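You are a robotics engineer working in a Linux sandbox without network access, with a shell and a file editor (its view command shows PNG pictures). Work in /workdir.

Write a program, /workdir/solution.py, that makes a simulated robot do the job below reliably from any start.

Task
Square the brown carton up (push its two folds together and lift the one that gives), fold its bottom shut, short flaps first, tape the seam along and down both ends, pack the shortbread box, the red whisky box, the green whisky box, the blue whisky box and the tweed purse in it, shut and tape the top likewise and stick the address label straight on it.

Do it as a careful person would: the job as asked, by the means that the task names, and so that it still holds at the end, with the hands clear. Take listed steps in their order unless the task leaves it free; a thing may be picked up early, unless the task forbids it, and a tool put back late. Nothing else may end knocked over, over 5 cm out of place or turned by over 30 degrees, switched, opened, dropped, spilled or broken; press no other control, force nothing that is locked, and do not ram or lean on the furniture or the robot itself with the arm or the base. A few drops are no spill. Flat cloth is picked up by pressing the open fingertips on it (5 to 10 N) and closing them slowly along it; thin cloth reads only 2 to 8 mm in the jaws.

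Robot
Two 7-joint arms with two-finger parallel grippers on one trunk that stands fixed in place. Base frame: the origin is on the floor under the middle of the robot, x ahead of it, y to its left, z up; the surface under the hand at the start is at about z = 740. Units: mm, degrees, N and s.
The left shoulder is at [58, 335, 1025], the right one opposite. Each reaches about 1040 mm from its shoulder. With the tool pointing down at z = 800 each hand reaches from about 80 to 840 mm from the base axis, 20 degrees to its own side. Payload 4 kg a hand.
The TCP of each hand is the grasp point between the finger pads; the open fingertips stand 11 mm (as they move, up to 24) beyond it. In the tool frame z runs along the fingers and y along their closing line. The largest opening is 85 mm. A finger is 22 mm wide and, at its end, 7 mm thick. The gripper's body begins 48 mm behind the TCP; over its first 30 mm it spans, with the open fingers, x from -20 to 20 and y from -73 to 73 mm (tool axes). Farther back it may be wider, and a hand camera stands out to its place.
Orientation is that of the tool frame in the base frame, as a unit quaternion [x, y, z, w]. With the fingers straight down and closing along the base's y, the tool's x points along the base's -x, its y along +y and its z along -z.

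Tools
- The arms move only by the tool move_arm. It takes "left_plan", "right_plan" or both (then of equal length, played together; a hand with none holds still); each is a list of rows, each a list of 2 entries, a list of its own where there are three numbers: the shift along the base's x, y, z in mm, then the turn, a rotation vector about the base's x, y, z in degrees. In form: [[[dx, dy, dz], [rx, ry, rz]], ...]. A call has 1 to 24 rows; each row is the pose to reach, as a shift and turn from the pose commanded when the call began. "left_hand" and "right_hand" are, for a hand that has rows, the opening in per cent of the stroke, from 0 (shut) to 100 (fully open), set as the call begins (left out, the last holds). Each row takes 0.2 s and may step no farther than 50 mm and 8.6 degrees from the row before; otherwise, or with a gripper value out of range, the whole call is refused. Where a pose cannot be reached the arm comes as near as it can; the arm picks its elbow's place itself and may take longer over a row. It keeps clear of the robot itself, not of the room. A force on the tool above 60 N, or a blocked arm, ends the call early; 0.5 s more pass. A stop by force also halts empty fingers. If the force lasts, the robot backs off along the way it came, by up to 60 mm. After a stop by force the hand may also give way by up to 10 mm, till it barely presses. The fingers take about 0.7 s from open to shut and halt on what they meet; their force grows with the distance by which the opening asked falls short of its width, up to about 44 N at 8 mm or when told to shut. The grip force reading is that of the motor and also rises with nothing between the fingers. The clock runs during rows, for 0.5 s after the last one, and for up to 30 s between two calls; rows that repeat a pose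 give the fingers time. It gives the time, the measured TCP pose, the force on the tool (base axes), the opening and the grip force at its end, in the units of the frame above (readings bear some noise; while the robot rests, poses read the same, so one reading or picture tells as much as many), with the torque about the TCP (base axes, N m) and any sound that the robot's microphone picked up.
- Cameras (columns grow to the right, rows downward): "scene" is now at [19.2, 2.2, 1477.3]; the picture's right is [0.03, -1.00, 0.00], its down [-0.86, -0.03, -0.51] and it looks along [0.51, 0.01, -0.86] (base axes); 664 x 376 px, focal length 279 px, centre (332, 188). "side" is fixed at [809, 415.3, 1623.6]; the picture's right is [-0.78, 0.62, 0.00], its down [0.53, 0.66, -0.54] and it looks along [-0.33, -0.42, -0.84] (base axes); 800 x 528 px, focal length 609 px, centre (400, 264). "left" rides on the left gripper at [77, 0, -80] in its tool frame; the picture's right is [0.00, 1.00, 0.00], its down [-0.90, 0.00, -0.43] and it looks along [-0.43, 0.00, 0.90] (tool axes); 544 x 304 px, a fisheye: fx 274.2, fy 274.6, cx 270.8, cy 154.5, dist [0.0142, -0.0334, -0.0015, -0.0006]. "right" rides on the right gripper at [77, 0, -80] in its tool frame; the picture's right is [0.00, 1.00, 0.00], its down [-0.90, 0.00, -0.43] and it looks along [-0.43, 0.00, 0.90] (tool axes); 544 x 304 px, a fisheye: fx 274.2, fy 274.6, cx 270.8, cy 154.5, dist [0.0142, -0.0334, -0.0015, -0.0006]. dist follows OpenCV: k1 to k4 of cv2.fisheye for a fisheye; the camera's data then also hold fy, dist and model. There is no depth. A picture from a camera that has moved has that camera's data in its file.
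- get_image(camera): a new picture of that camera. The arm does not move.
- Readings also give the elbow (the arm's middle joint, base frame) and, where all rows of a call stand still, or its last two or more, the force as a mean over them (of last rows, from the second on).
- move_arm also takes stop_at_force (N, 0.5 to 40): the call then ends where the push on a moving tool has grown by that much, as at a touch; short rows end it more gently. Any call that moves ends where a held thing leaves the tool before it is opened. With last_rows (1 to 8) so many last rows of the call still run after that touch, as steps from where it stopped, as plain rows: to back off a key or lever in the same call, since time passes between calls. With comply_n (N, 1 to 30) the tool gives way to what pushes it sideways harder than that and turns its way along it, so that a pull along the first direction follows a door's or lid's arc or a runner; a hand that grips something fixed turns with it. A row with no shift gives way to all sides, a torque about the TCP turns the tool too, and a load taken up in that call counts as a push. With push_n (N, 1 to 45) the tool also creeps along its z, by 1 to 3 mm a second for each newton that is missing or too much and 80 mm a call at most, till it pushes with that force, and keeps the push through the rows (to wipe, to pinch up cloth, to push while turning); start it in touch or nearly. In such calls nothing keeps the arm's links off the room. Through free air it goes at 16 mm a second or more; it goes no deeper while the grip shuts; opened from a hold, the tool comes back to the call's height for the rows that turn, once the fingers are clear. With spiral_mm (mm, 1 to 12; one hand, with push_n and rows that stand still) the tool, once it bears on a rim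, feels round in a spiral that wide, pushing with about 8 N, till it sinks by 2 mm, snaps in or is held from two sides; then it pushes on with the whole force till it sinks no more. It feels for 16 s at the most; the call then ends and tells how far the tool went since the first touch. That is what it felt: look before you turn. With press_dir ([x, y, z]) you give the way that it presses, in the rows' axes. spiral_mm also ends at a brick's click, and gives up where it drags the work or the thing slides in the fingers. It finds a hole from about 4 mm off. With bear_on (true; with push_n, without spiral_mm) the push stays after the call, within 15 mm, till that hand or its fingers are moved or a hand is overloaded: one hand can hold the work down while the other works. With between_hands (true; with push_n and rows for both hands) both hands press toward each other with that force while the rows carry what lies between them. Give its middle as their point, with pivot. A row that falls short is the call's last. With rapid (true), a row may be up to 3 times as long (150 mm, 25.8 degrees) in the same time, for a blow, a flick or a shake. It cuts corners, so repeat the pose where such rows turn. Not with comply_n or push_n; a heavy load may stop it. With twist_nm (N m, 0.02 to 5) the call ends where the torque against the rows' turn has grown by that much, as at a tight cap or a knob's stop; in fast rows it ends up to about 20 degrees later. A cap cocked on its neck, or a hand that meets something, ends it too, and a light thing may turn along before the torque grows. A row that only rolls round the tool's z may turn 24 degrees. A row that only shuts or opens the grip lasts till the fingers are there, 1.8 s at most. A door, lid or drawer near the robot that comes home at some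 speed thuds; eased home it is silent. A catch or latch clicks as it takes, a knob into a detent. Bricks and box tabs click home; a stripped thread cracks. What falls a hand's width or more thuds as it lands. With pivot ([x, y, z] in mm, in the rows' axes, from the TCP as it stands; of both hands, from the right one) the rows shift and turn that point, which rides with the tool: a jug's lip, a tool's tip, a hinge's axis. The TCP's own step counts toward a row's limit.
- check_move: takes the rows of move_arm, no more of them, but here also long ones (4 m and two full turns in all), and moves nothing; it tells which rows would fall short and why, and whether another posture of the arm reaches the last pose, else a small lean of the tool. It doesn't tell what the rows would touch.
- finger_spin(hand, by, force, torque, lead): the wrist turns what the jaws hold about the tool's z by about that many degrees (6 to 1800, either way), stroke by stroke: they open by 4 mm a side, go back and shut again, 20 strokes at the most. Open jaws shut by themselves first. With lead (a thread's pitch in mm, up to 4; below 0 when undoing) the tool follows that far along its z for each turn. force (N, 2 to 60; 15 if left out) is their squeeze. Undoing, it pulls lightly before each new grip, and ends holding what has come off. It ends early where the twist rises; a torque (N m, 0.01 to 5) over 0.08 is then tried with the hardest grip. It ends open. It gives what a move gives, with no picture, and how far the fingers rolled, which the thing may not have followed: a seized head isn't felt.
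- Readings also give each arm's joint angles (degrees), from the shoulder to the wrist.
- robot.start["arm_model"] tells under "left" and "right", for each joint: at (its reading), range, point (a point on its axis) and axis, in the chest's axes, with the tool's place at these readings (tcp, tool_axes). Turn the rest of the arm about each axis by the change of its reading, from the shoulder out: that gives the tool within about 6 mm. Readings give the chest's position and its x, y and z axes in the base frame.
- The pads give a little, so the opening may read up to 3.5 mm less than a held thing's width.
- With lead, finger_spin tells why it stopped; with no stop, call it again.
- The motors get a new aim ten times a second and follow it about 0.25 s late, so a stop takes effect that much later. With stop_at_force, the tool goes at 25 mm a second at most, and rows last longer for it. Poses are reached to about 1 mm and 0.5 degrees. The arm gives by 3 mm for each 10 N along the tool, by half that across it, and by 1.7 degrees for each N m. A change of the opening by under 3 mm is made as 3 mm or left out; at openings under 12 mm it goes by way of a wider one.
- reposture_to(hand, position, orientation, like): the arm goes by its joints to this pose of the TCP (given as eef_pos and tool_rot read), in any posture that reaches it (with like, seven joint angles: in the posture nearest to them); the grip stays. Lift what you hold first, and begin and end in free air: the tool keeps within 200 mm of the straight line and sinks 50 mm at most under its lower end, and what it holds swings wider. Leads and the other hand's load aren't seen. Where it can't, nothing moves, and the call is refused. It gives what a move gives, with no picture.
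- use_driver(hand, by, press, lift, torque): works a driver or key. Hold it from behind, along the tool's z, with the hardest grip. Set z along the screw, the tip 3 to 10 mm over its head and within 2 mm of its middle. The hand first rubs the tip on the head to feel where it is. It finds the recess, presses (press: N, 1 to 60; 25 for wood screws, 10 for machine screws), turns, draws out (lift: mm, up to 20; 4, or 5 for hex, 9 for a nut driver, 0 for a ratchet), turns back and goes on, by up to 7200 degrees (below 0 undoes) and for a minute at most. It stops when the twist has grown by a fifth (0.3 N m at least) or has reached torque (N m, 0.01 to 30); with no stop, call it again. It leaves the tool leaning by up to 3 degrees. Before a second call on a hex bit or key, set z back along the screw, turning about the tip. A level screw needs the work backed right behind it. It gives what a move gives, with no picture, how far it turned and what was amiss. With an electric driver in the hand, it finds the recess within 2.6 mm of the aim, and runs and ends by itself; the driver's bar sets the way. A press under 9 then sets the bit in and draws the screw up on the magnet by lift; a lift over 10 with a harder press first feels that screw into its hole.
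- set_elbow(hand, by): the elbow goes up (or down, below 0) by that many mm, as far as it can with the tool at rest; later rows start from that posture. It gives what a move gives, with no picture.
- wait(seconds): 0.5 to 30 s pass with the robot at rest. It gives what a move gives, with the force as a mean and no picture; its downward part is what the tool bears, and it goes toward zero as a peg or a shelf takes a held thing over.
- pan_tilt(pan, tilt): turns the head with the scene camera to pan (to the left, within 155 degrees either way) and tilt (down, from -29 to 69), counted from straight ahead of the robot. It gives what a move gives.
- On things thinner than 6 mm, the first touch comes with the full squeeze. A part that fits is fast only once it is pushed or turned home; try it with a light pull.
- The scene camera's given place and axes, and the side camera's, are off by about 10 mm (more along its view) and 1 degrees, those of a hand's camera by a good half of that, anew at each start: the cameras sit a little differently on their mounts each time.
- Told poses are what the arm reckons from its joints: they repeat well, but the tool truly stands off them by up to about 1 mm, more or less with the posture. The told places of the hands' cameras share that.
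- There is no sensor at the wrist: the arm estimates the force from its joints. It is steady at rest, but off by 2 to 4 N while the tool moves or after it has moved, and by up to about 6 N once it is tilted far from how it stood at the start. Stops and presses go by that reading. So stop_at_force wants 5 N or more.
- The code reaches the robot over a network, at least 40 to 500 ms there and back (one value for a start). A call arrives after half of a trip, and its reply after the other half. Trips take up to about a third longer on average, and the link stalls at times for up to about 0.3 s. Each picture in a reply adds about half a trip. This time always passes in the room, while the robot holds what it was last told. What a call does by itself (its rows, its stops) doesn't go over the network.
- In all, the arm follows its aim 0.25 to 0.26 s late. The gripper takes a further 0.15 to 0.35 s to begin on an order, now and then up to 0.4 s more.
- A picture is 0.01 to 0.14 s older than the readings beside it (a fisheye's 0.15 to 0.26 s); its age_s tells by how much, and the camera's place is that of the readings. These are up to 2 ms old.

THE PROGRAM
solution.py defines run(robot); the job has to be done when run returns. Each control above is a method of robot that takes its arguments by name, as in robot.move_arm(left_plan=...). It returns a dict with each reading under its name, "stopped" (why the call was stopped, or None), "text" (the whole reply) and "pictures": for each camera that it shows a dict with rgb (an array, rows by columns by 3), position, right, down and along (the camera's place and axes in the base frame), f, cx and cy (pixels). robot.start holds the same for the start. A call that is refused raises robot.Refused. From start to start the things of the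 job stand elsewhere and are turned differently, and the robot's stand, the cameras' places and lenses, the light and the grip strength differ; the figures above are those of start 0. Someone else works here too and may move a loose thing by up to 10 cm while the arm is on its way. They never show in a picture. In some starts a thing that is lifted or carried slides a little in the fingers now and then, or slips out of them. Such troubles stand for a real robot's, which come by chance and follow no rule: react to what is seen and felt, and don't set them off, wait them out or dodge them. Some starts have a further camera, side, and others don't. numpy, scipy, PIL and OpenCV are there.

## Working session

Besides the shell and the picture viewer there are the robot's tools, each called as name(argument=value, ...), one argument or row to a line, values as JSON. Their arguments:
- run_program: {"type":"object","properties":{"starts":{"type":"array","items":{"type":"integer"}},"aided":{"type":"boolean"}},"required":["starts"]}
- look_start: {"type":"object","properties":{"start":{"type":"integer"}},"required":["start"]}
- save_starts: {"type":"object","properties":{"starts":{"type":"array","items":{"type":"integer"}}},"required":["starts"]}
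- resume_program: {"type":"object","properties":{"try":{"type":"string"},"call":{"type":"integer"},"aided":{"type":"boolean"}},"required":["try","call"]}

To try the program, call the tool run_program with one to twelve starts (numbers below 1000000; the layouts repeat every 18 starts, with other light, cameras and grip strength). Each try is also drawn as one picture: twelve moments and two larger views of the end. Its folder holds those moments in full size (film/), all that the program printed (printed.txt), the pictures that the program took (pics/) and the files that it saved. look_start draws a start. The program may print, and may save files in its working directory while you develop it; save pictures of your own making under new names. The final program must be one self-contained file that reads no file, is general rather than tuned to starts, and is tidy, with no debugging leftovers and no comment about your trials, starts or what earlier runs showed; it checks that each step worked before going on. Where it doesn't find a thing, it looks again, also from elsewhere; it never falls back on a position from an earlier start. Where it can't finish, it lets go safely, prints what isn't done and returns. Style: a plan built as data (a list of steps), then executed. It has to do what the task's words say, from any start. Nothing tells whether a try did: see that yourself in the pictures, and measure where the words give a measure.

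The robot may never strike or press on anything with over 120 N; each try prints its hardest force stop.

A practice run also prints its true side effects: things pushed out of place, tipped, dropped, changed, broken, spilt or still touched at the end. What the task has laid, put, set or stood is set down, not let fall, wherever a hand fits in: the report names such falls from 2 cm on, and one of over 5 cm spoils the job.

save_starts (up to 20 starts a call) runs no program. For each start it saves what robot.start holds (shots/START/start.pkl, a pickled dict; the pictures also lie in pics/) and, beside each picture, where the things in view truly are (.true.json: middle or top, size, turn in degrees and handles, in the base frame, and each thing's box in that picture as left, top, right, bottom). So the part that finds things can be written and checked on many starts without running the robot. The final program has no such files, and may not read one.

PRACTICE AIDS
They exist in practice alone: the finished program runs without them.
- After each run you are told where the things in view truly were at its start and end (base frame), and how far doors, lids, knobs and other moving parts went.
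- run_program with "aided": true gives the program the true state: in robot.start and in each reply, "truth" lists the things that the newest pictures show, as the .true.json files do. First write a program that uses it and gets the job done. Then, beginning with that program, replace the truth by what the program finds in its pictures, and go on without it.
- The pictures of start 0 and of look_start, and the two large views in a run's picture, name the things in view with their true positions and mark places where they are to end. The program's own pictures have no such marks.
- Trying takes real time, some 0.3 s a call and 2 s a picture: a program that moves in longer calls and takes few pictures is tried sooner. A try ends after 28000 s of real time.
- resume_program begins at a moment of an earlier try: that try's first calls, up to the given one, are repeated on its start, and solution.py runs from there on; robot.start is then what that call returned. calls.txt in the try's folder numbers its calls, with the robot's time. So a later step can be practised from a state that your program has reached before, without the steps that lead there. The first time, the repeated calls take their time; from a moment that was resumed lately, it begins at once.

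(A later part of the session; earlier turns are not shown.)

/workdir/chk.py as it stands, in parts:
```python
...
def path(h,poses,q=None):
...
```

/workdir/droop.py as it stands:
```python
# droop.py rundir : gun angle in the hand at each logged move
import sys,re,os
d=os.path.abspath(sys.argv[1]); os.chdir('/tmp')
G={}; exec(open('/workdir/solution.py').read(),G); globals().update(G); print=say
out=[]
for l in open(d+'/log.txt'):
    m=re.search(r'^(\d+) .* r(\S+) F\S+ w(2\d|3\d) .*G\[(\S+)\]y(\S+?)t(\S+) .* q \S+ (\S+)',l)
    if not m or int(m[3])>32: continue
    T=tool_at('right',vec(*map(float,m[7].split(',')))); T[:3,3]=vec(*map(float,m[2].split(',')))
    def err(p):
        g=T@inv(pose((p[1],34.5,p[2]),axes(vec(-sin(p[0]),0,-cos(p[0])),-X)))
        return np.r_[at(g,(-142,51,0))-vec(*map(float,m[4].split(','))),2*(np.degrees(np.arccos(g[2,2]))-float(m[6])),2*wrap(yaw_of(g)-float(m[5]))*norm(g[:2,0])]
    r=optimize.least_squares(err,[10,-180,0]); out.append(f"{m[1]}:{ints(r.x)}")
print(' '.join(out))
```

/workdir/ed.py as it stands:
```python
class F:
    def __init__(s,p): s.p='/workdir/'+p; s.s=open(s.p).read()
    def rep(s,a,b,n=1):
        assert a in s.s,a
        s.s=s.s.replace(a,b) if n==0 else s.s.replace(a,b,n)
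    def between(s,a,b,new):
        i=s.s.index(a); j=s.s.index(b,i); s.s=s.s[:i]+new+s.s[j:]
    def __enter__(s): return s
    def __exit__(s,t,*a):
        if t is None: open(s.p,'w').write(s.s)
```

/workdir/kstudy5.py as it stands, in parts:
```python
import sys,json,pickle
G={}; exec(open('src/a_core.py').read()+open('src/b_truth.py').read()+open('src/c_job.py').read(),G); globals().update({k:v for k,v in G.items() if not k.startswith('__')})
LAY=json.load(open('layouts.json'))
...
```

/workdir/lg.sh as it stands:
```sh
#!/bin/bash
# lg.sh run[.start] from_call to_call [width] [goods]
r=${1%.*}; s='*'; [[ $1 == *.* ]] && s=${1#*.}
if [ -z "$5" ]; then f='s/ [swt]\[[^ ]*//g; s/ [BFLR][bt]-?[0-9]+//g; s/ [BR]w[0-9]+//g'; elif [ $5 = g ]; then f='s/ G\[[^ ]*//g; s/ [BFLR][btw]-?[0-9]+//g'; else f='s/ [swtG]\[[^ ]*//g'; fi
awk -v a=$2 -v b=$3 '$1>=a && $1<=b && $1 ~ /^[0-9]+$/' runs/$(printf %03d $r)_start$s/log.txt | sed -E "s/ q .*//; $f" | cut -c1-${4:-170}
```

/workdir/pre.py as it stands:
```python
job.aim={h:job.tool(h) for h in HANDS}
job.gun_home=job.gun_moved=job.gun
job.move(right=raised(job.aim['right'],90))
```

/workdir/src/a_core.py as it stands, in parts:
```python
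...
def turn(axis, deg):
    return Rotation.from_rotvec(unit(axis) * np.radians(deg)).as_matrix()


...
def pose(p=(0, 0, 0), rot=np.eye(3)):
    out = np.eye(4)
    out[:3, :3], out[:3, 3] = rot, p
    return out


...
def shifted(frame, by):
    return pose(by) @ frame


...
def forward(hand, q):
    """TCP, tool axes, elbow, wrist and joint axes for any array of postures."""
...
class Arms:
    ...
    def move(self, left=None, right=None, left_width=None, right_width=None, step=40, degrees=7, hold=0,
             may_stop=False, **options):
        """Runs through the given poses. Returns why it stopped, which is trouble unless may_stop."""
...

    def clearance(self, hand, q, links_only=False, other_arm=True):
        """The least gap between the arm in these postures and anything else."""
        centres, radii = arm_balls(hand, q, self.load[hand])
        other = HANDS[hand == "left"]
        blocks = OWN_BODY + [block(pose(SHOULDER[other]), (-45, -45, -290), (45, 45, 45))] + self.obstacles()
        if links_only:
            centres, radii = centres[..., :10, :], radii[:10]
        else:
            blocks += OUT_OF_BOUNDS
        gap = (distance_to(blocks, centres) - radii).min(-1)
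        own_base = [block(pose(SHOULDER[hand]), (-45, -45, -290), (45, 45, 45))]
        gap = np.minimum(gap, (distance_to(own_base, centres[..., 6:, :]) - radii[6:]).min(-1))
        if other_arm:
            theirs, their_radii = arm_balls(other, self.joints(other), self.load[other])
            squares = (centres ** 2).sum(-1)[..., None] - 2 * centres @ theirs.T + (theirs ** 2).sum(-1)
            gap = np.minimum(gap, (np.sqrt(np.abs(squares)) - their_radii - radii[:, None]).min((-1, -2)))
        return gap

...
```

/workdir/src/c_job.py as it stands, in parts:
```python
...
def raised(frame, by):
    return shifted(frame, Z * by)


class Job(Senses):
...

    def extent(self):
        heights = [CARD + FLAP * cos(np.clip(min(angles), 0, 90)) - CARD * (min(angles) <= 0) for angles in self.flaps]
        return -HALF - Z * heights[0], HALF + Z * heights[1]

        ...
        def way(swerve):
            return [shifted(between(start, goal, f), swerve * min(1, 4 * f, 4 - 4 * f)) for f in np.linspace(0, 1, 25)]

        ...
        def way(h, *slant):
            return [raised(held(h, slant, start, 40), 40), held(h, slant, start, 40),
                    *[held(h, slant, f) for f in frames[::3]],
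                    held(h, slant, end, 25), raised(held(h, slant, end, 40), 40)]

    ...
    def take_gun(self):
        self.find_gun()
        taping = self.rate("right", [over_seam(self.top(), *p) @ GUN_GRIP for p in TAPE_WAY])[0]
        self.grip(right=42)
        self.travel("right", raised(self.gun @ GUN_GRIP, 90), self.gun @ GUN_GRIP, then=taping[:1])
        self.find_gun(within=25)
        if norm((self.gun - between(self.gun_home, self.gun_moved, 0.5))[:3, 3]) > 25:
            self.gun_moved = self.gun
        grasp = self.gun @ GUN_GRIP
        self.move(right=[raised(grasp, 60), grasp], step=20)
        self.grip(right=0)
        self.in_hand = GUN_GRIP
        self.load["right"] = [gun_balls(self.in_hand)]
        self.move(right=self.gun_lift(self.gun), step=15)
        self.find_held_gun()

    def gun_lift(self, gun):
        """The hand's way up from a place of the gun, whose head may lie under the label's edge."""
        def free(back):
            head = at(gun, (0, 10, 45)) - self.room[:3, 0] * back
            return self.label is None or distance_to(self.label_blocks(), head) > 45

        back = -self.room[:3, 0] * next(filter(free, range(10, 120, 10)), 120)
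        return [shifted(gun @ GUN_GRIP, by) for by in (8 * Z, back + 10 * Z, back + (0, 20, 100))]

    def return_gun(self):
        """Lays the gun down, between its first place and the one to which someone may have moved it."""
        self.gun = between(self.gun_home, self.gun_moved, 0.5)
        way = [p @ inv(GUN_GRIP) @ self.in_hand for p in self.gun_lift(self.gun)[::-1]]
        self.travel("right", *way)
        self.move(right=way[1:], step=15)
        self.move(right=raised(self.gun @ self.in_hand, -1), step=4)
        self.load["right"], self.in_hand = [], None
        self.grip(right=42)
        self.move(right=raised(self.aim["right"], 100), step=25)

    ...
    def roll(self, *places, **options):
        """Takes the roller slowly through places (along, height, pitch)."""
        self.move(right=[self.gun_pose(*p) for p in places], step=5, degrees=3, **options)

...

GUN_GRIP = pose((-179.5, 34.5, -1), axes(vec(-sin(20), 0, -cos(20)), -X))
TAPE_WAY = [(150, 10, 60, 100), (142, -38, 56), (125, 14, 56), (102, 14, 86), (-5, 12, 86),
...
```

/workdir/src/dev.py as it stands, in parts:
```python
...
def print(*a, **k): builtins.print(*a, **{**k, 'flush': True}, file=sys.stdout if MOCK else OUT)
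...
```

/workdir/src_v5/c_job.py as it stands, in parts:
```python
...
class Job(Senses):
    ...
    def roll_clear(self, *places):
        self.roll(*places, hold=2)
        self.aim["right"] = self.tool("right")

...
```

```bash
cd /workdir && cat post.py; cat mock.py; cat mock2.sh; ls runs/058_start24/pics | head -30; cat crop.py mont.py
```

```text
top=job.top()
def look(h,eye,tg):
    try: job.travel(h, viewpoint(eye,tg,Z)); job.snap(h)
    except Trouble as e: print(eye,e)
job.park("left")
look("left",at(top,(-300,0,120)),at(top,(-113,0,-40)))
job.park("left")
L=vec(710,-386,815)
job.grip(right=85)
for eye in ((600,-360,950),(640,-210,880)): look("right",vec(*eye),L)
look("right",vec(660,-130,990),vec(820,-130,830))
# mock.py [layouts...] : kinematic dry run of solution.py (dev build with truth)
import sys,json,pickle,os,io,contextlib,time
D=os.environ.get('D','/tmp/mock'); os.makedirs(D,exist_ok=True); os.chdir(D)
G={}; exec(compile(open('/workdir/solution.py').read(),'solution.py','exec'),G); globals().update({k:v for k,v in G.items() if not k.startswith('__')})
LAY=json.load(open('/workdir/layouts.json'))
class Mock:
    class Refused(Exception): pass
    def __init__(s,k):
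        s.start=pickle.load(open(f'/workdir/shots/{k}/start.pkl','rb')); s.start['truth']=LAY[str(k)]['truth']
        s.q={h:vec(*s.start[h+'_joint angles']) for h in HANDS}; s.w={h:85 for h in HANDS}; s.t=0; s.job=None; s.worst={}; s.step=''
        s.cmd={h:tool_at(h,s.q[h]) for h in HANDS}; s.start.update(s.reply())
    def reply(s,stopped=None):
        r={'stopped':stopped,'text':'','time':s.t,'pictures':{}}
        for h in HANDS:
            T=tool_at(h,s.q[h]); r.update({h+'_eef_pos':T[:3,3].tolist(),h+'_tool_rot':Rotation.from_matrix(T[:3,:3]).as_quat().tolist(),h+'_joint angles':s.q[h].tolist(),h+'_ft_force':[0,0,0],h+'_torque':[0,0,0],h+'_grip_width':s.w[h]})
        return r
    def note(s,tracks):
        n=max(len(t) for t in tracks.values()); T={h:tracks.get(h,np.repeat(s.q[h][None],n,0)) for h in HANDS}
        B={h:arm_balls(h,T[h],s.job.load[h]) for h in HANDS}; w=s.worst.setdefault(s.step,{})
        def put(k,v,x=''):
            if v<w.get(k,1e9): w[k]=v; WH[s.step,k]=str([x.lineno for x in traceback.extract_stack() if x.filename=='solution.py'][0]-OFF)+x
        D=norm(B['left'][0][:,:,None]-B['right'][0][:,None])-B['left'][1][:,None]-B['right'][1]
        put('arms',min(D[:,:10].min(),D[:,:,:10].min())); put('hands',D[:,:22,:22].min())
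        for h in tracks:
            put('J'+h[0],joint_margin(T[h]).min(),'j%d'%(1+np.minimum(T[h]-LOW,HIGH-T[h]).min(0).argmin())); D=np.array([(distance_to([b],B[h][0])-B[h][1]).min(0) for b in s.job.fixed_blocks()[1:]+OWN_BODY]); put('room'+h[0],D.min(),'b%d/%d'%np.unravel_index(D.argmin(),D.shape))
            put('tab'+h[0],(B[h][0][:,:,2]-B[h][1]-TABLE)[:,np.r_[:10,12:len(HAND_BALLS)+10]].min())
    def move_arm(s,**kw):
        tr={}; miss=0
        for h in HANDS:
            if kw.get(h+'_hand') is not None: s.w[h]=max(kw[h+'_hand']*0.85,MOCKW.get(h,0))
            if h+'_plan' not in kw: continue
            rows=[pose(s.cmd[h][:3,3]+d,Rotation.from_rotvec(np.radians(r)).as_matrix()@s.cmd[h][:3,:3]) for d,r in kw[h+'_plan']]
            tr[h],m=follow(h,s.q[h],rows); s.q[h]=tr[h][-1]; s.cmd[h]=rows[-1]; miss=max(miss,m)
        s.t+=0.5+0.2*len(rows); s.note(tr); return s.reply('short' if miss>10 else None)
    def reposture_to(s,hand,position,orientation,like):
        q=vec(*like); s.note({hand:np.linspace(s.q[hand],q,20)}); s.t+=np.abs(q-s.q[hand]).max()/12; s.q[hand]=q; s.cmd[hand]=tool_at(hand,q); return s.reply()
    def wait(s,seconds): s.t+=seconds; return s.reply()
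    def get_image(s,camera): return {'pictures':{camera:{'rgb':np.zeros((4,4,3),np.uint8)}}}
    def pan_tilt(s,**k): return s.reply()
MOCKW={}; WH={}; OFF=open('/workdir/solution.py').read().split('# ---------------------------------------------------------------- the job')[0].count('\n')-2
def press_wall(s,along,height,pitch):
    s.roll_clear((along+7*np.sign(along),height,pitch)); s.roll((along,height,pitch)); return along
Job.press_wall=press_wall
G['LOG']=open('log.txt','w'); G['MOCK']=True
VERB='-v' in sys.argv; only=[a[1:] for a in sys.argv if a[0]=='+']
for k in [int(a) for a in sys.argv[1:] if a.isdigit()] or range(18):
    m=Mock(k); job=Job(Counting(m,0)); m.job=job; out=''; t0=time.process_time()
    for name,f,*args in PLAN:
        m.step=name; G['LOG'].write(f'== {name}\n')
        try:
            with contextlib.redirect_stdout(G['LOG']): f(job,*args)
        except Exception as e: out+=f' {name}: TROUBLE {e!r} {[f.lineno for f in traceback.extract_tb(e.__traceback__)][1:]}'; break
    for name,w in m.worst.items():
        bad={a:f'{round(v)}@{WH[name,a]}' for a,v in w.items() if VERB and (not only or name in only) or v<{'h':-15,'J':5,'r':12,'a':5,'t':5}[a[0]]}
        if bad: out+=f' {name}{bad}'.replace("'",'').replace(': ','=').replace(',','')
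    print(k,f't={m.t:.0f} cpu={time.process_time()-t0:.0f}',out,flush=True)
#!/bin/bash
export OMP_NUM_THREADS=1 OPENBLAS_NUM_THREADS=1
(D=/tmp/mockA python mock.py 0 1 2 3 4 5 6 7 8 > /tmp/mA.txt 2>&1 &  D=/tmp/mockB python mock.py 9 10 11 12 13 14 15 16 17 > /tmp/mB.txt 2>&1; wait)
cat /tmp/mA.txt /tmp/mB.txt | cut -c1-${1:-420}; cat /tmp/mockA/log.txt /tmp/mockB/log.txt > /tmp/mlog.txt
235_scene.json
235_scene.png
236_left.json
236_left.png
237_right.json
237_right.png
245_scene.json
245_scene.png
246_left.json
246_left.png
247_right.json
247_right.png
251_scene.json
251_scene.png
252_left.json
252_left.png
253_right.json
253_right.png
254_scene.json
254_scene.png
255_left.json
255_left.png
256_right.json
256_right.png
276_scene.json
276_scene.png
277_left.json
277_left.png
278_right.json
278_right.png
import sys
from PIL import Image, ImageDraw
import numpy as np, os
# crop.py out cols scale x0 y0 x1 y1 files...
out,cols,sc=sys.argv[1],int(sys.argv[2]),float(sys.argv[3]); box=tuple(map(int,sys.argv[4:8])); fs=sys.argv[8:]
w,h=int((box[2]-box[0])*sc),int((box[3]-box[1])*sc)
W=Image.new('RGB',(w*cols,h*((len(fs)+cols-1)//cols)))
for k,f in enumerate(fs):
    i=Image.open(f).convert('RGB').crop(box).resize((w,h),Image.LANCZOS)
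    i=Image.fromarray((255*(np.array(i)/255.)**0.65).astype('uint8'))
    ImageDraw.Draw(i).text((3,3),os.path.basename(f),fill=(255,255,0)); W.paste(i,((k%cols)*w,(k//cols)*h))
W.save(out)
import sys,glob,os
from PIL import Image, ImageDraw
# mont.py out cols scale files...
out,cols,sc=sys.argv[1],int(sys.argv[2]),float(sys.argv[3]); fs=sys.argv[4:]
ims=[Image.open(f).convert('RGB') for f in fs]
w=int(max(i.width for i in ims)*sc); h=int(max(i.height for i in ims)*sc)
W=Image.new('RGB',(w*cols,h*((len(ims)+cols-1)//cols)))
for k,(f,i) in enumerate(zip(fs,ims)):
    i=i.resize((int(i.width*sc),int(i.height*sc)),Image.LANCZOS)
    ImageDraw.Draw(i).text((3,3),os.path.basename(f),fill=(255,255,0))
    W.paste(i,((k%cols)*w,(k//cols)*h))
W.save(out)
```

```bash
cd /workdir && grep -v "rate\|easiest" runs/058_start24/log.txt | sed -E 's/ [swt]\[[^ ]*//g; s/ [BFLR][btw]-?[0-9]+//g' | head -24 | cut -c1-230; sed -n 1,400p runs/058_start24/calls.txt | awk '$1>=194 && $1<=215' | cut -c1-200; grep -n "gun" runs/058_start24/out.txt | head
```

```text
169 l431,81,1042 F0,0,-1 w0 r468,-385,863 F1,-1,-3 w42 C[428,97,866]y-170t90 G[509,-345,769]y27t0  q -8,11,-28,104,-26,53,-106 32,63,61,77,157,-92,54
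== gun1 169
173 l431,81,1042 F0,0,-1 w0 r468,-385,863 F1,-1,-3 w42 C[428,97,866]y-170t90 G[509,-345,769]y27t0  q -8,11,-28,104,-26,53,-106 32,63,61,77,157,-92,54
174 l431,81,1042 F0,0,-1 w0 r462,-311,868 F3,-3,-1 w42 C[428,97,866]y-170t90 G[509,-345,769]y27t0  q -8,11,-28,104,-26,53,-106 34,52,51,84,156,-86,49
175 l431,81,1042 F0,0,-1 w0 r756,-377,994 F1,5,1 w42 C[428,97,866]y-170t90  q -8,11,-28,104,-26,53,-106 12,33,30,98,89,-23,-7
176 l431,81,1042 F0,-1,-2 w0 r644,-559,1015 F1,0,1 w42 C[428,97,866]y-170t90  q -8,11,-28,104,-26,53,-106 2,23,20,106,52,11,-39
177 l431,81,1042 F0,-1,-1 w0 r379,-466,945 F-1,-1,-1 w42 C[428,97,866]y-170t90  q -8,11,-28,104,-26,53,-106 -9,12,10,115,5,53,-75
178 l431,81,1042 F0,-1,-1 w0 r410,-364,926 F1,-1,-1 w42 C[428,97,866]y-170t90 G[509,-345,769]y27t0  q -8,11,-28,104,-26,53,-106 -3,17,9,112,-10,56,-97
179 l431,81,1042 F0,0,-1 w0 r484,-376,858 F0,0,0 w42 C[428,97,866]y-170t90 G[509,-345,769]y27t0  q -8,11,-28,104,-26,53,-106 7,40,11,89,3,69,-152
183 l431,81,1042 F-1,-1,-1 w0 r483,-377,768 F-2,0,1 w42 C[428,97,866]y-170t90 G[513,-342,769]y26t0  q -8,11,-28,104,-26,53,-106 7,49,11,92,1,57,-152
184 l431,81,1042 F0,-1,-1 w0 r483,-377,768 F-1,0,0 w22 C[428,97,866]y-170t90 G[513,-342,769]y27t0  q -8,11,-28,104,-26,53,-106 7,49,11,92,1,57,-152
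185 l431,81,1042 F0,-1,-1 w0 r473,-357,868 F1,-1,-5 w22 C[428,97,866]y-170t90 G[503,-322,868]y27t1  q -8,11,-28,104,-26,53,-106 10,39,12,90,2,70,-153
== ready1 188
192 l431,81,1042 F0,0,-1 w0 r483,-143,1357 F-1,1,-5 w22 C[428,97,866]y-170t90 G[478,-121,1297]y83t89  q -8,11,-28,104,-26,53,-106 25,-14,-8,90,21,48,-67
193 l431,81,1042 F0,-1,-1 w0 r660,5,1339 F0,5,-4 w22 C[428,97,866]y-170t90 G[681,14,1281]y56t117  q -8,11,-28,104,-26,53,-106 8,11,-22,90,43,-4,-52
194 l431,81,1042 F0,0,-1 w0 r667,70,1294 F1,8,-6 w22 C[428,97,866]y-170t90 G[694,88,1240]y62t126  q -8,11,-28,104,-26,53,-106 0,25,-29,90,59,-32,-49
195 l431,81,1042 F0,0,-1 w0 r640,43,1238 F2,6,-4 w22 C[428,97,866]y-170t90 G[663,74,1188]y78t133  q -8,11,-28,104,-26,53,-106 -10,38,-32,90,78,-57,-51
196 l431,81,1042 F0,0,-1 w0 r603,7,1209 F2,5,-4 w22 C[428,97,866]y-170t90 G[620,46,1163]y90t137  q -8,11,-28,104,-26,53,-106 -16,45,-35,89,89,-71,-52
197 l431,81,1042 F-1,0,0 w0 r537,-61,1191 F4,4,-6 w22 C[428,97,866]y-170t90 G[545,-36,1140]y111t116  q -8,11,-28,104,-26,53,-106 -24,53,-38,89,102,-88,-53
198 l431,81,1042 F-1,-1,0 w0 r677,-124,1027 F2,6,-5 w22 C[425,108,866]y-164t90 G[704,-125,976]y9t93  q -8,11,-28,104,-26,53,-106 -24,60,-28,77,111,-72,-40
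199 l431,81,1042 F-1,0,0 w0 r712,-81,1049 F2,7,-6 w22 C[425,108,866]y-164t90 G[721,-69,993]y121t102  q -8,11,-28,104,-26,53,-106 -16,67,-26,64,104,-79,-62
200 l431,81,1042 F-1,-1,0 w0 r727,-28,1072 F0,4,-7 w22 C[425,108,866]y-164t90 G[713,-6,1021]y146t112  q -8,11,-28,104,-26,53,-106 -8,75,-24,49,96,-88,-89
201 l431,81,1042 F-1,0,-1 w70 r727,-28,1072 F0,4,-7 w22 C[425,108,866]y-164t90 G[713,-6,1021]y146t112  q -8,11,-28,104,-26,53,-107 -8,75,-24,49,96,-88,-89
202 l604,-92,1182 F-2,-3,0 w70 r727,-28,1072 F3,7,-6 w22 C[425,108,866]y-164t90 G[713,-6,1021]y146t112  q -1,23,-48,97,-75,-7,-103 -8,75,-24,49,96,-88,-89
194 422.5 s move_arm
195 423.9 s move_arm
196 424.2 s get_image
197 424.5 s get_image
198 424.9 s get_image
199 426.6 s move_arm
200 428.9 s reposture_to
201 433.1 s reposture_to
202 436.1 s reposture_to
203 439.2 s reposture_to
204 441.3 s reposture_to
205 444.9 s reposture_to
206 445.1 s get_image
207 445.5 s get_image
208 445.8 s get_image
209 447.7 s move_arm
210 449.8 s move_arm
211 452.4 s move_arm
212 452.6 s get_image
213 452.9 s get_image
214 453.3 s get_image
215 453.6 s get_image
1:== gun1 from call 169 t=423.9
2:gun off -18,60 27; held gun [-0.6 -5.5 -0.1]
```

```bash
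cd /workdir && python mont.py v/a.png 3 0.9 runs/058_start24/pics/{245_scene,247_right,251_scene,253_right,276_scene,278_right}.png
```

```text
(no output)
```

View /workdir/v/a.png

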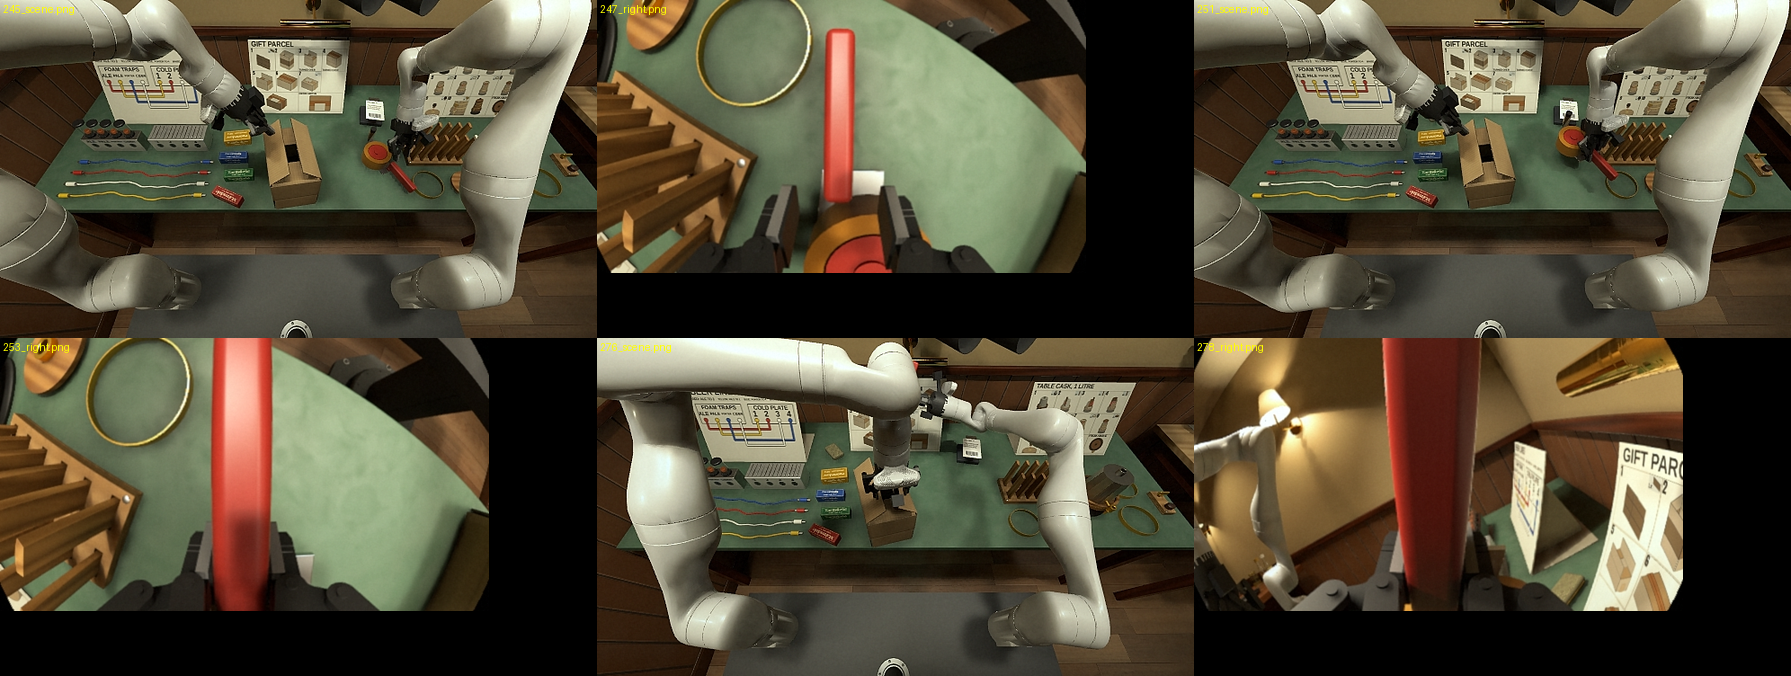

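```bash
cd /workdir && cat > /tmp/e.py <<'EOF'
import sys; sys.path.insert(0,'/workdir')
from ed import F
with F('src/c_job.py') as f:
    f.rep('''    def extent(self):
''','''    def clearance(self, hand, q, links_only=False, other_arm=True):
        """Also keeps a held gun from lying level, as it may then droop in the fingers."""
        gap = super().clearance(hand, q, links_only, other_arm)
        if hand == "right" and self.in_hand is not None and not links_only:
            gap = np.minimum(gap, 130 - 150 * np.abs(forward(hand, q)[1][..., 2, :] @ self.in_hand[2, :3]))
        return gap

    def extent(self):
''')
    f.rep('''self.gun @ GUN_GRIP, then=taping[:1])''','''*self.gun_lift(self.gun), then=taping[:1])''')
    f.rep('''        self.move(right=self.gun_lift(self.gun), step=15)
''','''        self.move(right=self.gun_lift(self.gun), step=12, degrees=4)
''')
    f.rep('''        return [shifted(gun @ GUN_GRIP, by) for by in (8 * Z, back + 10 * Z, back + (0, 20, 100))]
''','''        return [shifted(gun @ pose(34.5 * Y, turn(X, roll)) @ pose(-34.5 * Y) @ GUN_GRIP, by) for by, roll in (
            (8 * Z, 0), (back + 10 * Z, 0), (back + (0, 20, 80), 20), (back + (0, 110, 190), 58))]
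''')
    f.rep('''        self.move(right=way[1:], step=15)
        self.move(right=raised(self.gun @ self.in_hand, -1), step=4)''','''        self.move(right=way[1:], step=12, degrees=4)
        self.move(right=raised(self.gun @ self.in_hand, -1), step=4)''')
    f.rep('pose((-179.5, 34.5, -1)','pose((-184, 34.5, -1)')
with F('mock.py') as f:
    f.rep("s.roll_clear((along+7*np.sign(along),height,pitch)); s.roll","s.roll((along+13*np.sign(along),height,pitch)); s.roll")
EOF
python /tmp/e.py && python mk.py && time ./mock2.sh 330
```

```text
0 t=1101 cpu=39  ready1{roomr=3@448b2/15} tape1{Jr=1@483j4 roomr=3@473b2/15} pack5{rooml=-1@536b9/23}
1 t=1107 cpu=39  bottomup{roomr=12@234b7/8} ready1{roomr=0@447b1/17} tape1{Jr=2@483j4 roomr=6@473b2/15}
2 t=1075 cpu=36  upright{roomr=8@234b7/8} pack5{rooml=-26@536b9/23}
3 t=1136 cpu=39  survey{Jl=5@-71j4} pack5{rooml=-5@536b4/23}
4 t=1161 cpu=39  survey{Jr=4@-71j4} square{roomr=0@129b1/8} upright{roomr=8@234b7/8} pack1{rooml=-8@536b4/23} tape2{roomr=-3@483b8/3}
5 t=1101 cpu=38  bottomup{Jr=2@234j4} ready1{roomr=0@447b1/17} tape1{Jr=4@483j4 roomr=6@473b2/15} upright{Jr=-1@234j4 roomr=11@234b7/8} spread{Jr=-1@503j4}
6 t=1091 cpu=40  pack5{rooml=-41@536b9/23}
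7 t=1163 cpu=43  stick{roomr=-4@590b9/22}
8 t=1133 cpu=41  pack1{roomr=12@536b1/8} pack5{rooml=-6@534b4/13} stick{roomr=-3@590b9/22}
9 t=1089 cpu=38  upright{roomr=11@234b7/8} pack1{rooml=10@536b9/22}
10 t=1121 cpu=39  tape1{Jr=4@483j4 roomr=12@473b2/26} pack5{rooml=-4@536b9/22} tape2{Jr=4@483j4 Jl=3@479j4}
11 t=1102 cpu=40  upright{roomr=6@234b7/9} label{roomr=-6@567b7/16} stick{roomr=2@590b7/16}
12 t=1138 cpu=41  upright{roomr=11@234b7/8} pack5{rooml=-1@536b9/23}
13 t=1104 cpu=39  upright{roomr=12@234b7/8} pack1{rooml=-14@533b4/10} pack2{Jl=5@533j4}
14 t=1110 cpu=42  upright{roomr=8@234b7/8} pack1{rooml=-4@534b9/12} pack5{rooml=-4@536b9/23} stick{roomr=0@590b9/22}
15 t=1133 cpu=38  tape1{Jr=3@483j4 roomr=12@473b2/26} pack1{rooml=-11@536b4/23} stick{roomr=0@590b9/22}
16 t=1118 cpu=37  upright{roomr=8@234b7/8}
17 t=1127 cpu=38  upright{Jr=3@234j4 roomr=8@234b7/8} spread{Jr=3@503j4} pack5{rooml=-17@536b9/23}
real	6m0.095s
user	11m45.225s
sys	0m3.422s
```

```bash
cd /workdir && python mk.py 55.24:gun1 stop=onside pre=/workdir/pre.py loud=1 snap=0 gun=1
```

```text
resume 055_start24 168
```

resume_program(
  try="055_start24",
  call=194,
  aided=true,
)

```text
start 24: the program ran to its end; ended at 617 s after 97 calls; force stops 0; side effects: none; picture: runs/059_start24/film.png
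truly, at the start (base frame, mm): brown carton middle [448.0, 8.0, 742.0], turned -90.0 degrees; shortbread box middle [636.0, 251.0, 758.0], turned 98.0 degrees; brown carton inside top [404.0, 8.0, 818.0], turned -90.0 degrees; whisky box middle [360.0, 249.0, 758.0], turned 66.0 degrees; whisky box middle [452.0, 199.0, 758.0], turned -78.0 degrees; whisky box middle [534.0, 253.0, 758.0], turned -87.0 degrees; tweed purse middle [789.0, 277.0, 752.0], turned 38.0 degrees; address label middle [749.0, -342.0, 815.0], turned -99.0 degrees; red connector middle [469.0, 361.0, 748.0], turned -180.0 degrees; white connector middle [419.0, 361.0, 748.0], turned -180.0 degrees; blue connector middle [519.0, 361.0, 748.0], turned -180.0 degrees; yellow connector middle [371.0, 361.0, 748.0], turned -180.0 degrees; brown carton back wall middle [447.0, -142.0, 751.0], turned to 178.0 degrees (shut 90.0, open 0.0); brown carton back top flap middle [536.0, -143.0, 751.0], turned to 0.0 degrees (shut 90.0, open 0.0); brown carton left wall middle [448.0, 43.0, 748.0], turned to 2.0 degrees (shut 90.0, open 0.0); brown carton back bottom flap middle [359.0, -142.0, 751.0], turned to 0.0 degrees (shut 90.0, open 0.0)
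truly, at the end (base frame, mm): brown carton middle [427.0, 100.0, 866.0], turned -169.0 degrees; shortbread box middle [636.0, 251.0, 758.0], turned 98.0 degrees; brown carton inside top [442.0, 24.0, 911.0], turned -169.0 degrees; whisky box middle [360.0, 249.0, 758.0], turned 66.0 degrees; whisky box middle [451.0, 220.0, 758.0], turned -87.0 degrees; whisky box middle [534.0, 253.0, 758.0], turned -87.0 degrees; tweed purse middle [789.0, 277.0, 752.0], turned 38.0 degrees; address label middle [749.0, -342.0, 815.0], turned -99.0 degrees; brown carton front bottom flap middle [434.0, 62.0, 917.0], turned to 90.3 degrees (shut 90.0, open 0.0); red tape gun middle [523.0, -337.0, 769.0], turned 14.0 degrees; oak stave middle [534.0, -468.0, 815.0], turned 0.0 degrees; brown carton left bottom flap middle [512.0, 38.0, 913.0], turned to 90.0 degrees (shut 90.0, open 0.0); brown carton right bottom flap middle [368.0, 10.0, 913.0], turned to 90.0 degrees (shut 90.0, open 0.0); brown carton back bottom flap middle [445.0, -14.0, 917.0], turned to 90.3 degrees (shut 90.0, open 0.0); oak stave middle [534.0, -505.0, 815.0], turned 0.0 degrees; oak stave middle [598.0, -468.0, 815.0], turned 0.0 degrees
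truly, parts that move: brown carton back wall turns from 90 (shut) to 0 (open) degrees: 178 at the start, 91.4 to 178 on the way, 91.4 at the end; brown carton back top flap turns from 90 (shut) to 0 (open) degrees: 0 at the start, 0 to 0 on the way, 0 at the end; brown carton left wall turns from 90 (shut) to 0 (open) degrees: 2 at the start, 2 to 88.6 on the way, 88.6 at the end; brown carton back bottom flap turns from 90 (shut) to 0 (open) degrees: 0 at the start, 0 to 90.3 on the way, 90.3 at the end; brown carton front bottom flap turns from 90 (shut) to 0 (open) degrees: 51.9 at the start, 51.9 to 90.3 on the way, 90.3 at the end; brown carton left bottom flap turns from 90 (shut) to 0 (open) degrees: 88.1 at the start, 88.1 to 90 on the way, 90 at the end; brown carton right bottom flap turns from 90 (shut) to 0 (open) degrees: 88 at the start, 88 to 90 on the way, 90 at the end; brown carton right wall turns from 90 (shut) to 0 (open) degrees: 88.6 at the start, 88.6 to 88.6 on the way, 88.6 at the end
```

```bash
cd /workdir && cat runs/059_start24/out.txt | cut -c1-260; python droop.py runs/059_start24; ls runs/059_start24/pics/*.png | tail -8
```

```text
== gun1 from call 169 t=423.9
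gun off -18,60 27; held gun [ 0.8 -0.7  2.6]
== ready1 from call 187 t=456.6
carton off -4,11 -1; held gun [-2.3 -0.3 -1.8]
== tape1 from call 215 t=512.3
wall 122.0 3.4 0.0 [123. -39.]
222 ['heard: rip']
wall 119.0 6.8 0.0 [122.1 -40.4]
225 ['heard: rip']
226 ['heard: rip, rip, rip']
227 ['stopped in row 2 (left hand): the held thing left the tool']
231 ['heard: rip, rip, rip']
wall -122.0 5.5 0.0 [-125.3  -12.1]
237 ['heard: rip']
wall -119.0 7.2 0.4 [-122.7  -12.2]
238 ['heard: rip']
[-121.9  -47.6] [-1.3  3.8 -6.2] 22.6
239 ['heard: snap']
== back1 from call 241 t=577.3
== check1 from call 254 t=616.0
== onside from call 257 t=616.0
183:21,-184,-1 184:19,-184,1 191:20,-185,1 192:19,-185,0 193:18,-184,0 194:19,-185,0 195:20,-185,0 196:19,-185,0 197:19,-185,-1 198:19,-185,0 199:18,-185,-1 200:18,-185,-1 201:19,-184,0 202:18,-185,-1 203:19,-185,-1 204:18,-185,-1 205:19,-185,0 206:19,-185,0 207:19,-185,0 211:19,-185,0 212:19,-185,0 219:18,-185,-1 220:18,-185,0 221:19,-185,0 222:19,-186,0 223:18,-184,-1 224:18,-185,0 225:19,-185,-1 226:19,-185,0 227:19,-185,0 228:19,-185,1 229:19,-185,0 230:19,-185,0 231:20,-185,-1 232:20,-184,-1 233:18,-185,-1 234:20,-184,-1 235:20,-185,0 236:19,-184,-1 237:19,-185,-1 238:19,-186,-1 239:19,-186,-1 240:18,-186,-1 241:18,-186,0 242:18,-186,1 243:18,-186,-1 244:20,-186,0 245:19,-186,0 246:19,-186,0 247:18,-191,-1 248:19,-190,-1 249:18,-191,-1 250:19,-192,0 251:15,-192,0 252:18,-191,-1
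runs/059_start24/pics/287_left.png
runs/059_start24/pics/288_right.png
runs/059_start24/pics/289_scene.png
runs/059_start24/pics/290_left.png
runs/059_start24/pics/291_right.png
runs/059_start24/pics/333_scene.png
runs/059_start24/pics/334_left.png
runs/059_start24/pics/335_right.png
```

```bash
cd /workdir && ./lg.sh 59 244 253 150; python crop.py v/a.png 1 3 230 90 430 270 runs/059_start24/pics/333_scene.png; python mont.py v/b.png 2 1 v/a.png runs/059_start24/pics/334_left.png
```

```text
244 l423,120,1000 F-1,-2,0 w0 r433,-118,1378 F0,6,-3 w22 C[427,100,866]y-169t90 G[449,-150,1347]y-64t89 Lw89 
245 l423,120,1000 F-1,-2,0 w0 r396,-221,1447 F-3,6,-6 w22 C[427,100,866]y-169t90 G[408,-246,1409]y-46t97 Lw89 
246 l423,120,1000 F-1,-2,-1 w0 r326,-345,1483 F-1,2,-4 w22 C[427,100,866]y-169t90 G[338,-353,1438]y43t104 Lw89 
247 l424,120,1000 F-1,-2,0 w0 r372,-669,1363 F-3,0,-3 w22 C[427,100,866]y-169t90 G[384,-629,1332]y68t81 Lw89 
248 l424,120,1000 F-1,-2,-1 w0 r480,-543,1170 F0,2,-2 w22 C[427,100,866]y-169t90 G[487,-503,1202]y58t58 Lw89 
249 l424,120,1000 F-1,-1,-1 w0 r511,-304,936 F2,5,-3 w22 C[427,100,866]y-169t90 G[525,-274,976]y37t49 Lw89 
250 l424,120,1000 F0,-2,-1 w0 r450,-256,959 F5,6,-7 w22 C[427,100,866]y-169t90 G[496,-235,974]y14t58 Lw89 
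251 l423,120,1000 F-1,-1,-1 w0 r480,-366,776 F1,0,-1 w22 C[427,100,866]y-169t90 G[524,-337,774]y14t2 
252 l423,120,1000 F-1,-1,-1 w0 r480,-366,768 F1,-1,2 w22 C[427,100,866]y-169t90 G[524,-338,769]y14t0 
253 l423,120,1000 F-1,-1,-1 w0 r480,-366,768 F2,0,1 w42 C[427,100,866]y-169t90 G[523,-337,769]y14t0 
```

View /workdir/v/b.png

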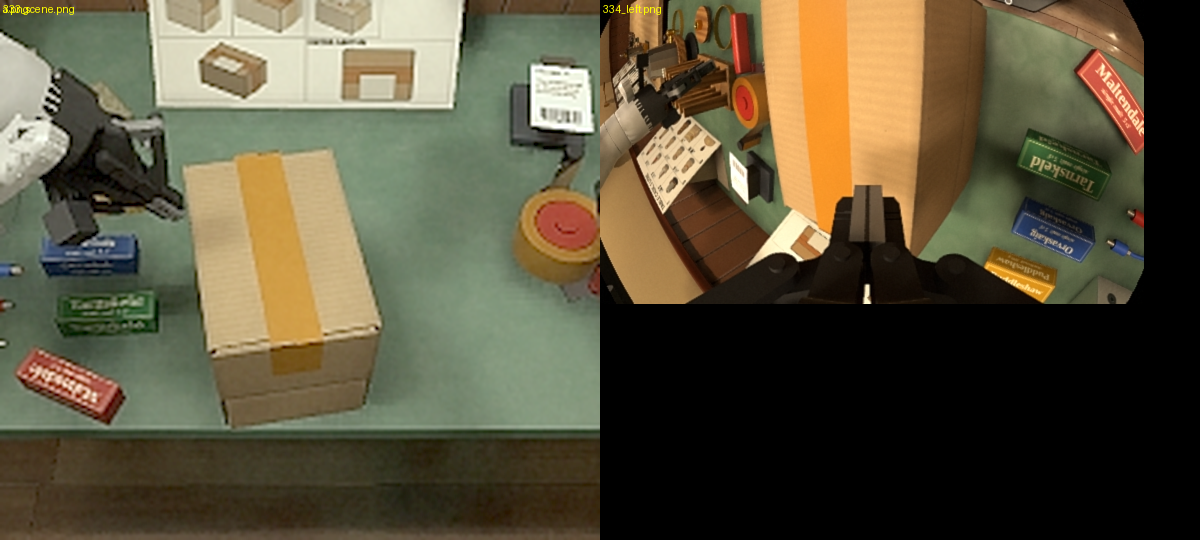

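```bash
cd /workdir
cat > looks.py <<'EOF'
import pickle,glob,cv2,numpy as np,os
def load(p):
    L=pickle.load(open(p,'rb'))
    for c in L['pics'].values(): c['rgb']=cv2.imdecode(c['rgb'],1)
    L['path']=p
    return L
def paths(run): return sorted(glob.glob(f'/workdir/runs/{run}/look_*.pkl'))
def sheet(ims,out,cols=3,scale=1):
    ims=[cv2.resize(i,None,fx=scale,fy=scale,interpolation=cv2.INTER_AREA if scale<1 else cv2.INTER_CUBIC) for i in ims]
    h=max(i.shape[0] for i in ims); w=max(i.shape[1] for i in ims)
    W=np.zeros((h*((len(ims)+cols-1)//cols),w*cols,3),np.uint8)
    for k,i in enumerate(ims): W[k//cols*h:k//cols*h+i.shape[0],k%cols*w:k%cols*w+i.shape[1]]=i
    cv2.imwrite('/workdir/v/'+out,W[...,::-1])
EOF
python - <<'EOF'
from looks import *
for r in sorted(glob.glob('runs/05[45]_*')):
    P=paths(os.path.basename(r)); print(r,len(P),end='; ')
P=paths('055_start25'); Ls=[load(p) for p in P]
print(' '.join(f"{i}:{l['tag']}" for i,l in enumerate(Ls)))
print({k:v for k,v in Ls[4]['pics']['left'].items() if k!='rgb'})
print({k:v for k,v in Ls[4]['pics']['scene'].items() if k!='rgb'})
ims=[Ls[i]['pics']['scene']['rgb'] for i in (1,3,2)]+[list(Ls[i]['pics'].values())[0]['rgb'] for i in range(6,12)]+[Ls[4]['pics'][c]['rgb'] for c in ('left','right')]
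sheet(ims,'a.png',3,0.9)
EOF
```

```text
runs/054_start10 80; runs/054_start3 14; runs/054_start4 27; runs/055_start19 72; runs/055_start22 78; runs/055_start24 38; runs/055_start25 81; runs/055_start26 73; runs/055_start29 38; runs/055_start3 74; runs/055_start32 34; 0:start 1:survey 2:survey 3:survey 4:gun 5:flat 6:calib 7:calib 8:calib 9:calib 10:calib 11:calib 12:flat 13:flat 14:flat 15:flat 16:half open 17:carton 18:carton 19:carton 20:carton 21:carton 22:carton 23:carton 24:carton 25:carton 26:carton 27:carton 28:gun 29:gun 30:gun gripped 31:carton 32:carton 33:held gun 34:carton 35:taped 36:carton 37:carton 38:carton 39:carton 40:carton 41:carton 42:carton 43:shortbread box 44:shortbread box 45:carton 46:carton 47:red whisky box 48:red whisky box 49:carton 50:carton 51:green whisky box 52:green whisky box 53:carton 54:carton 55:blue whisky box 56:blue whisky box 57:carton 58:carton 59:tweed purse 60:tweed purse 61:carton 62:carton 63:carton 64:carton 65:carton 66:carton 67:gun 68:gun 69:gun gripped 70:carton 71:carton 72:held gun 73:carton 74:taped 75:carton 76:carton 77:label 78:label 79:carton 80:carton
{'position': array([ 253.3,  398.9, 1158.8]), 'right': array([-0.0031,  1.    ,  0.0013]), 'down': array([0.9036, 0.0023, 0.4283]), 'along': array([ 0.4283,  0.0025, -0.9036]), 'f': 274.2, 'cx': 270.8, 'cy': 154.5, 'fy': 274.6, 'dist': array([ 0.0142, -0.0334, -0.0015, -0.0006]), 'model': 'fisheye', 'age_s': 0.232}
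{'position': array([  20.9,    0. , 1478.9]), 'right': array([ 8.e-04, -1.e+00,  0.e+00]), 'down': array([-8.479e-01, -7.000e-04, -5.302e-01]), 'along': array([ 5.302e-01,  4.000e-04, -8.479e-01]), 'f': 306.4, 'cx': 332.0, 'cy': 188.0, 'age_s': 0.031}
```

View /workdir/v/a.png

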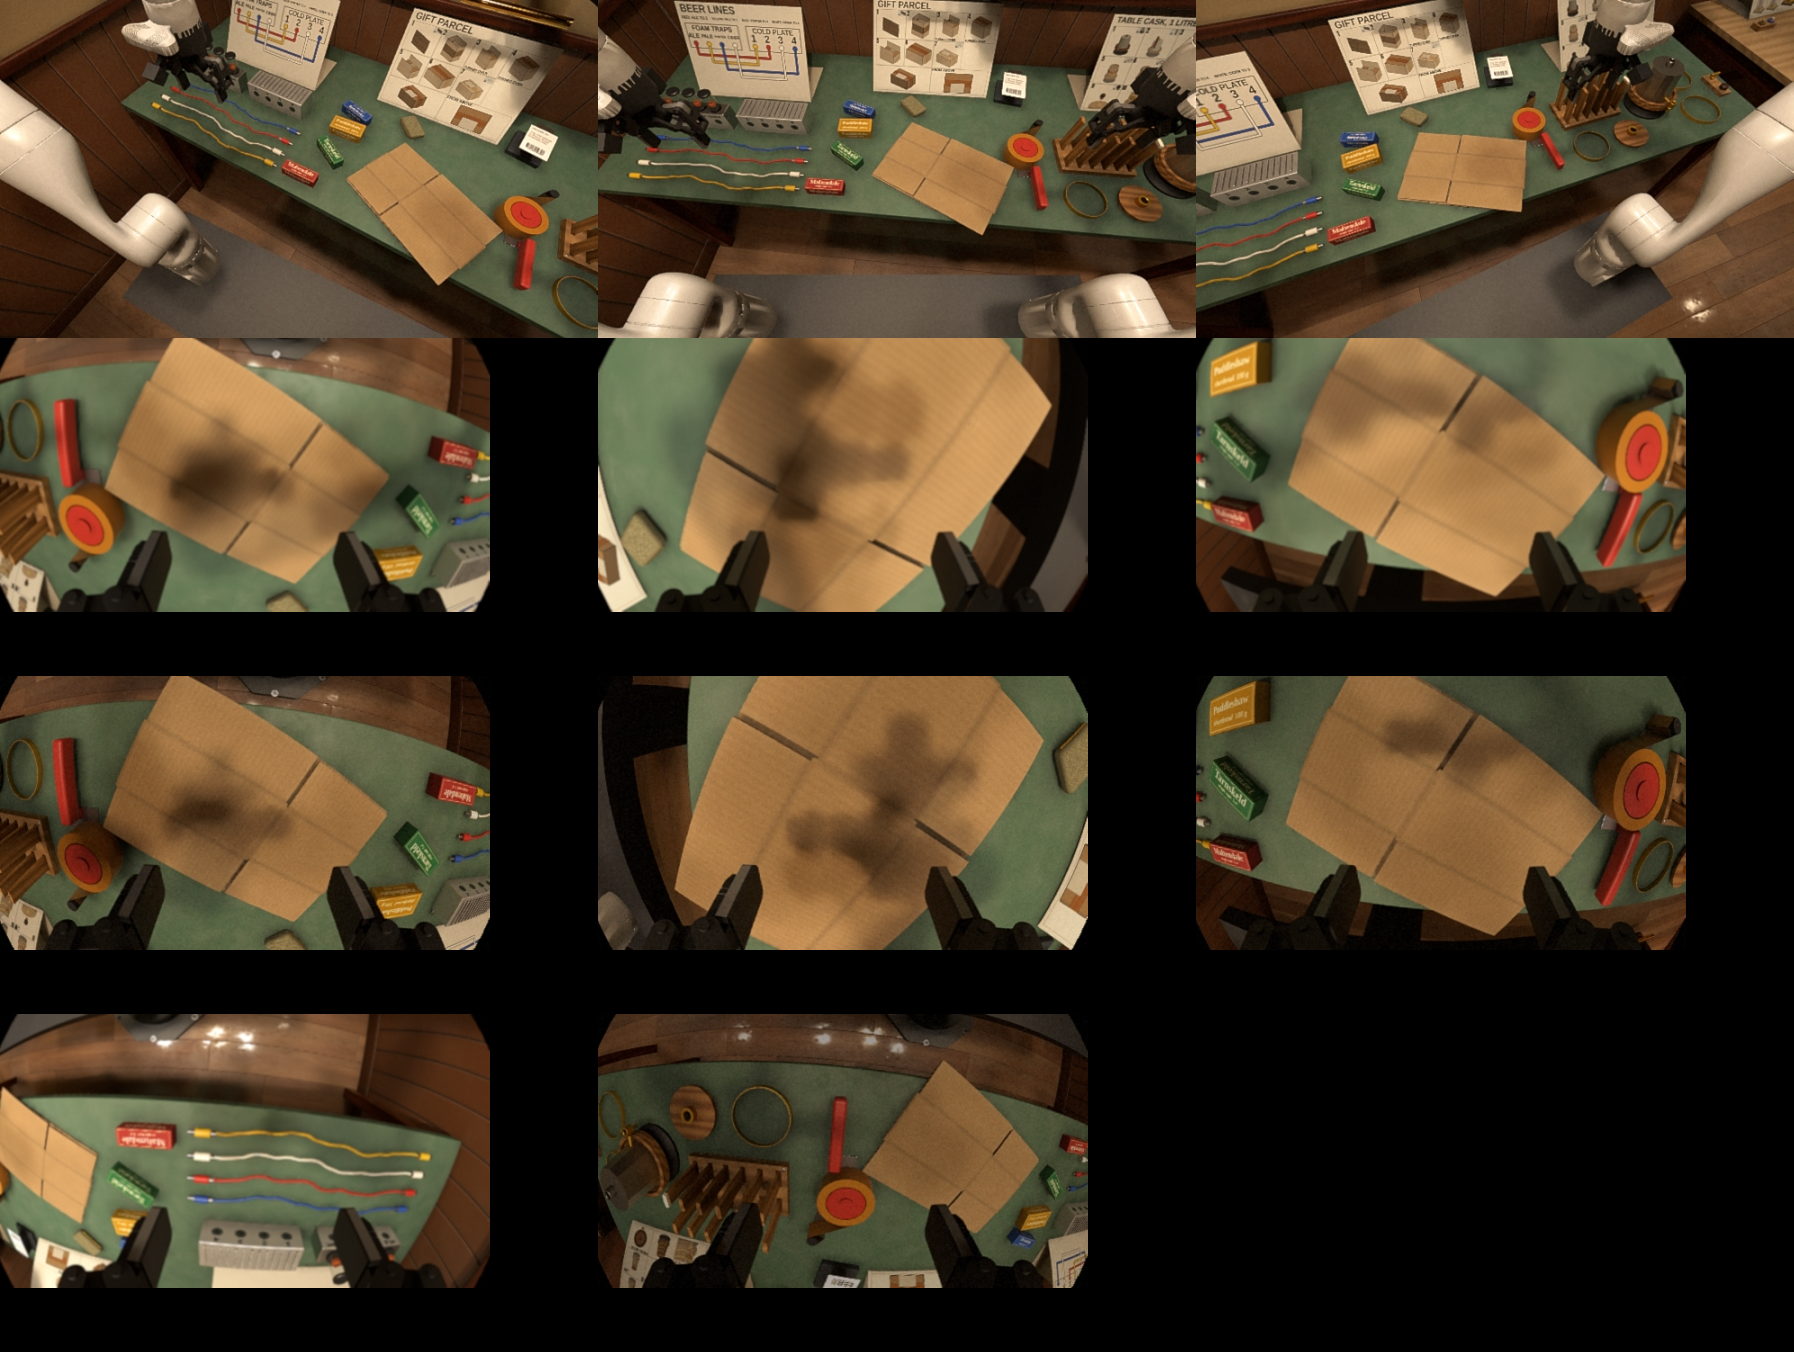

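```bash
cd /workdir && python - <<'EOF'
from looks import *
P=paths('055_start25'); Ls=[load(p) for p in P]
ims=[Ls[i]['pics'][c]['rgb'] for i in (17,20,26,29,33,44) for c in ('scene','left','right')]
sheet(ims,'a.png',3,0.8)
EOF
```

```text
(no output)
```

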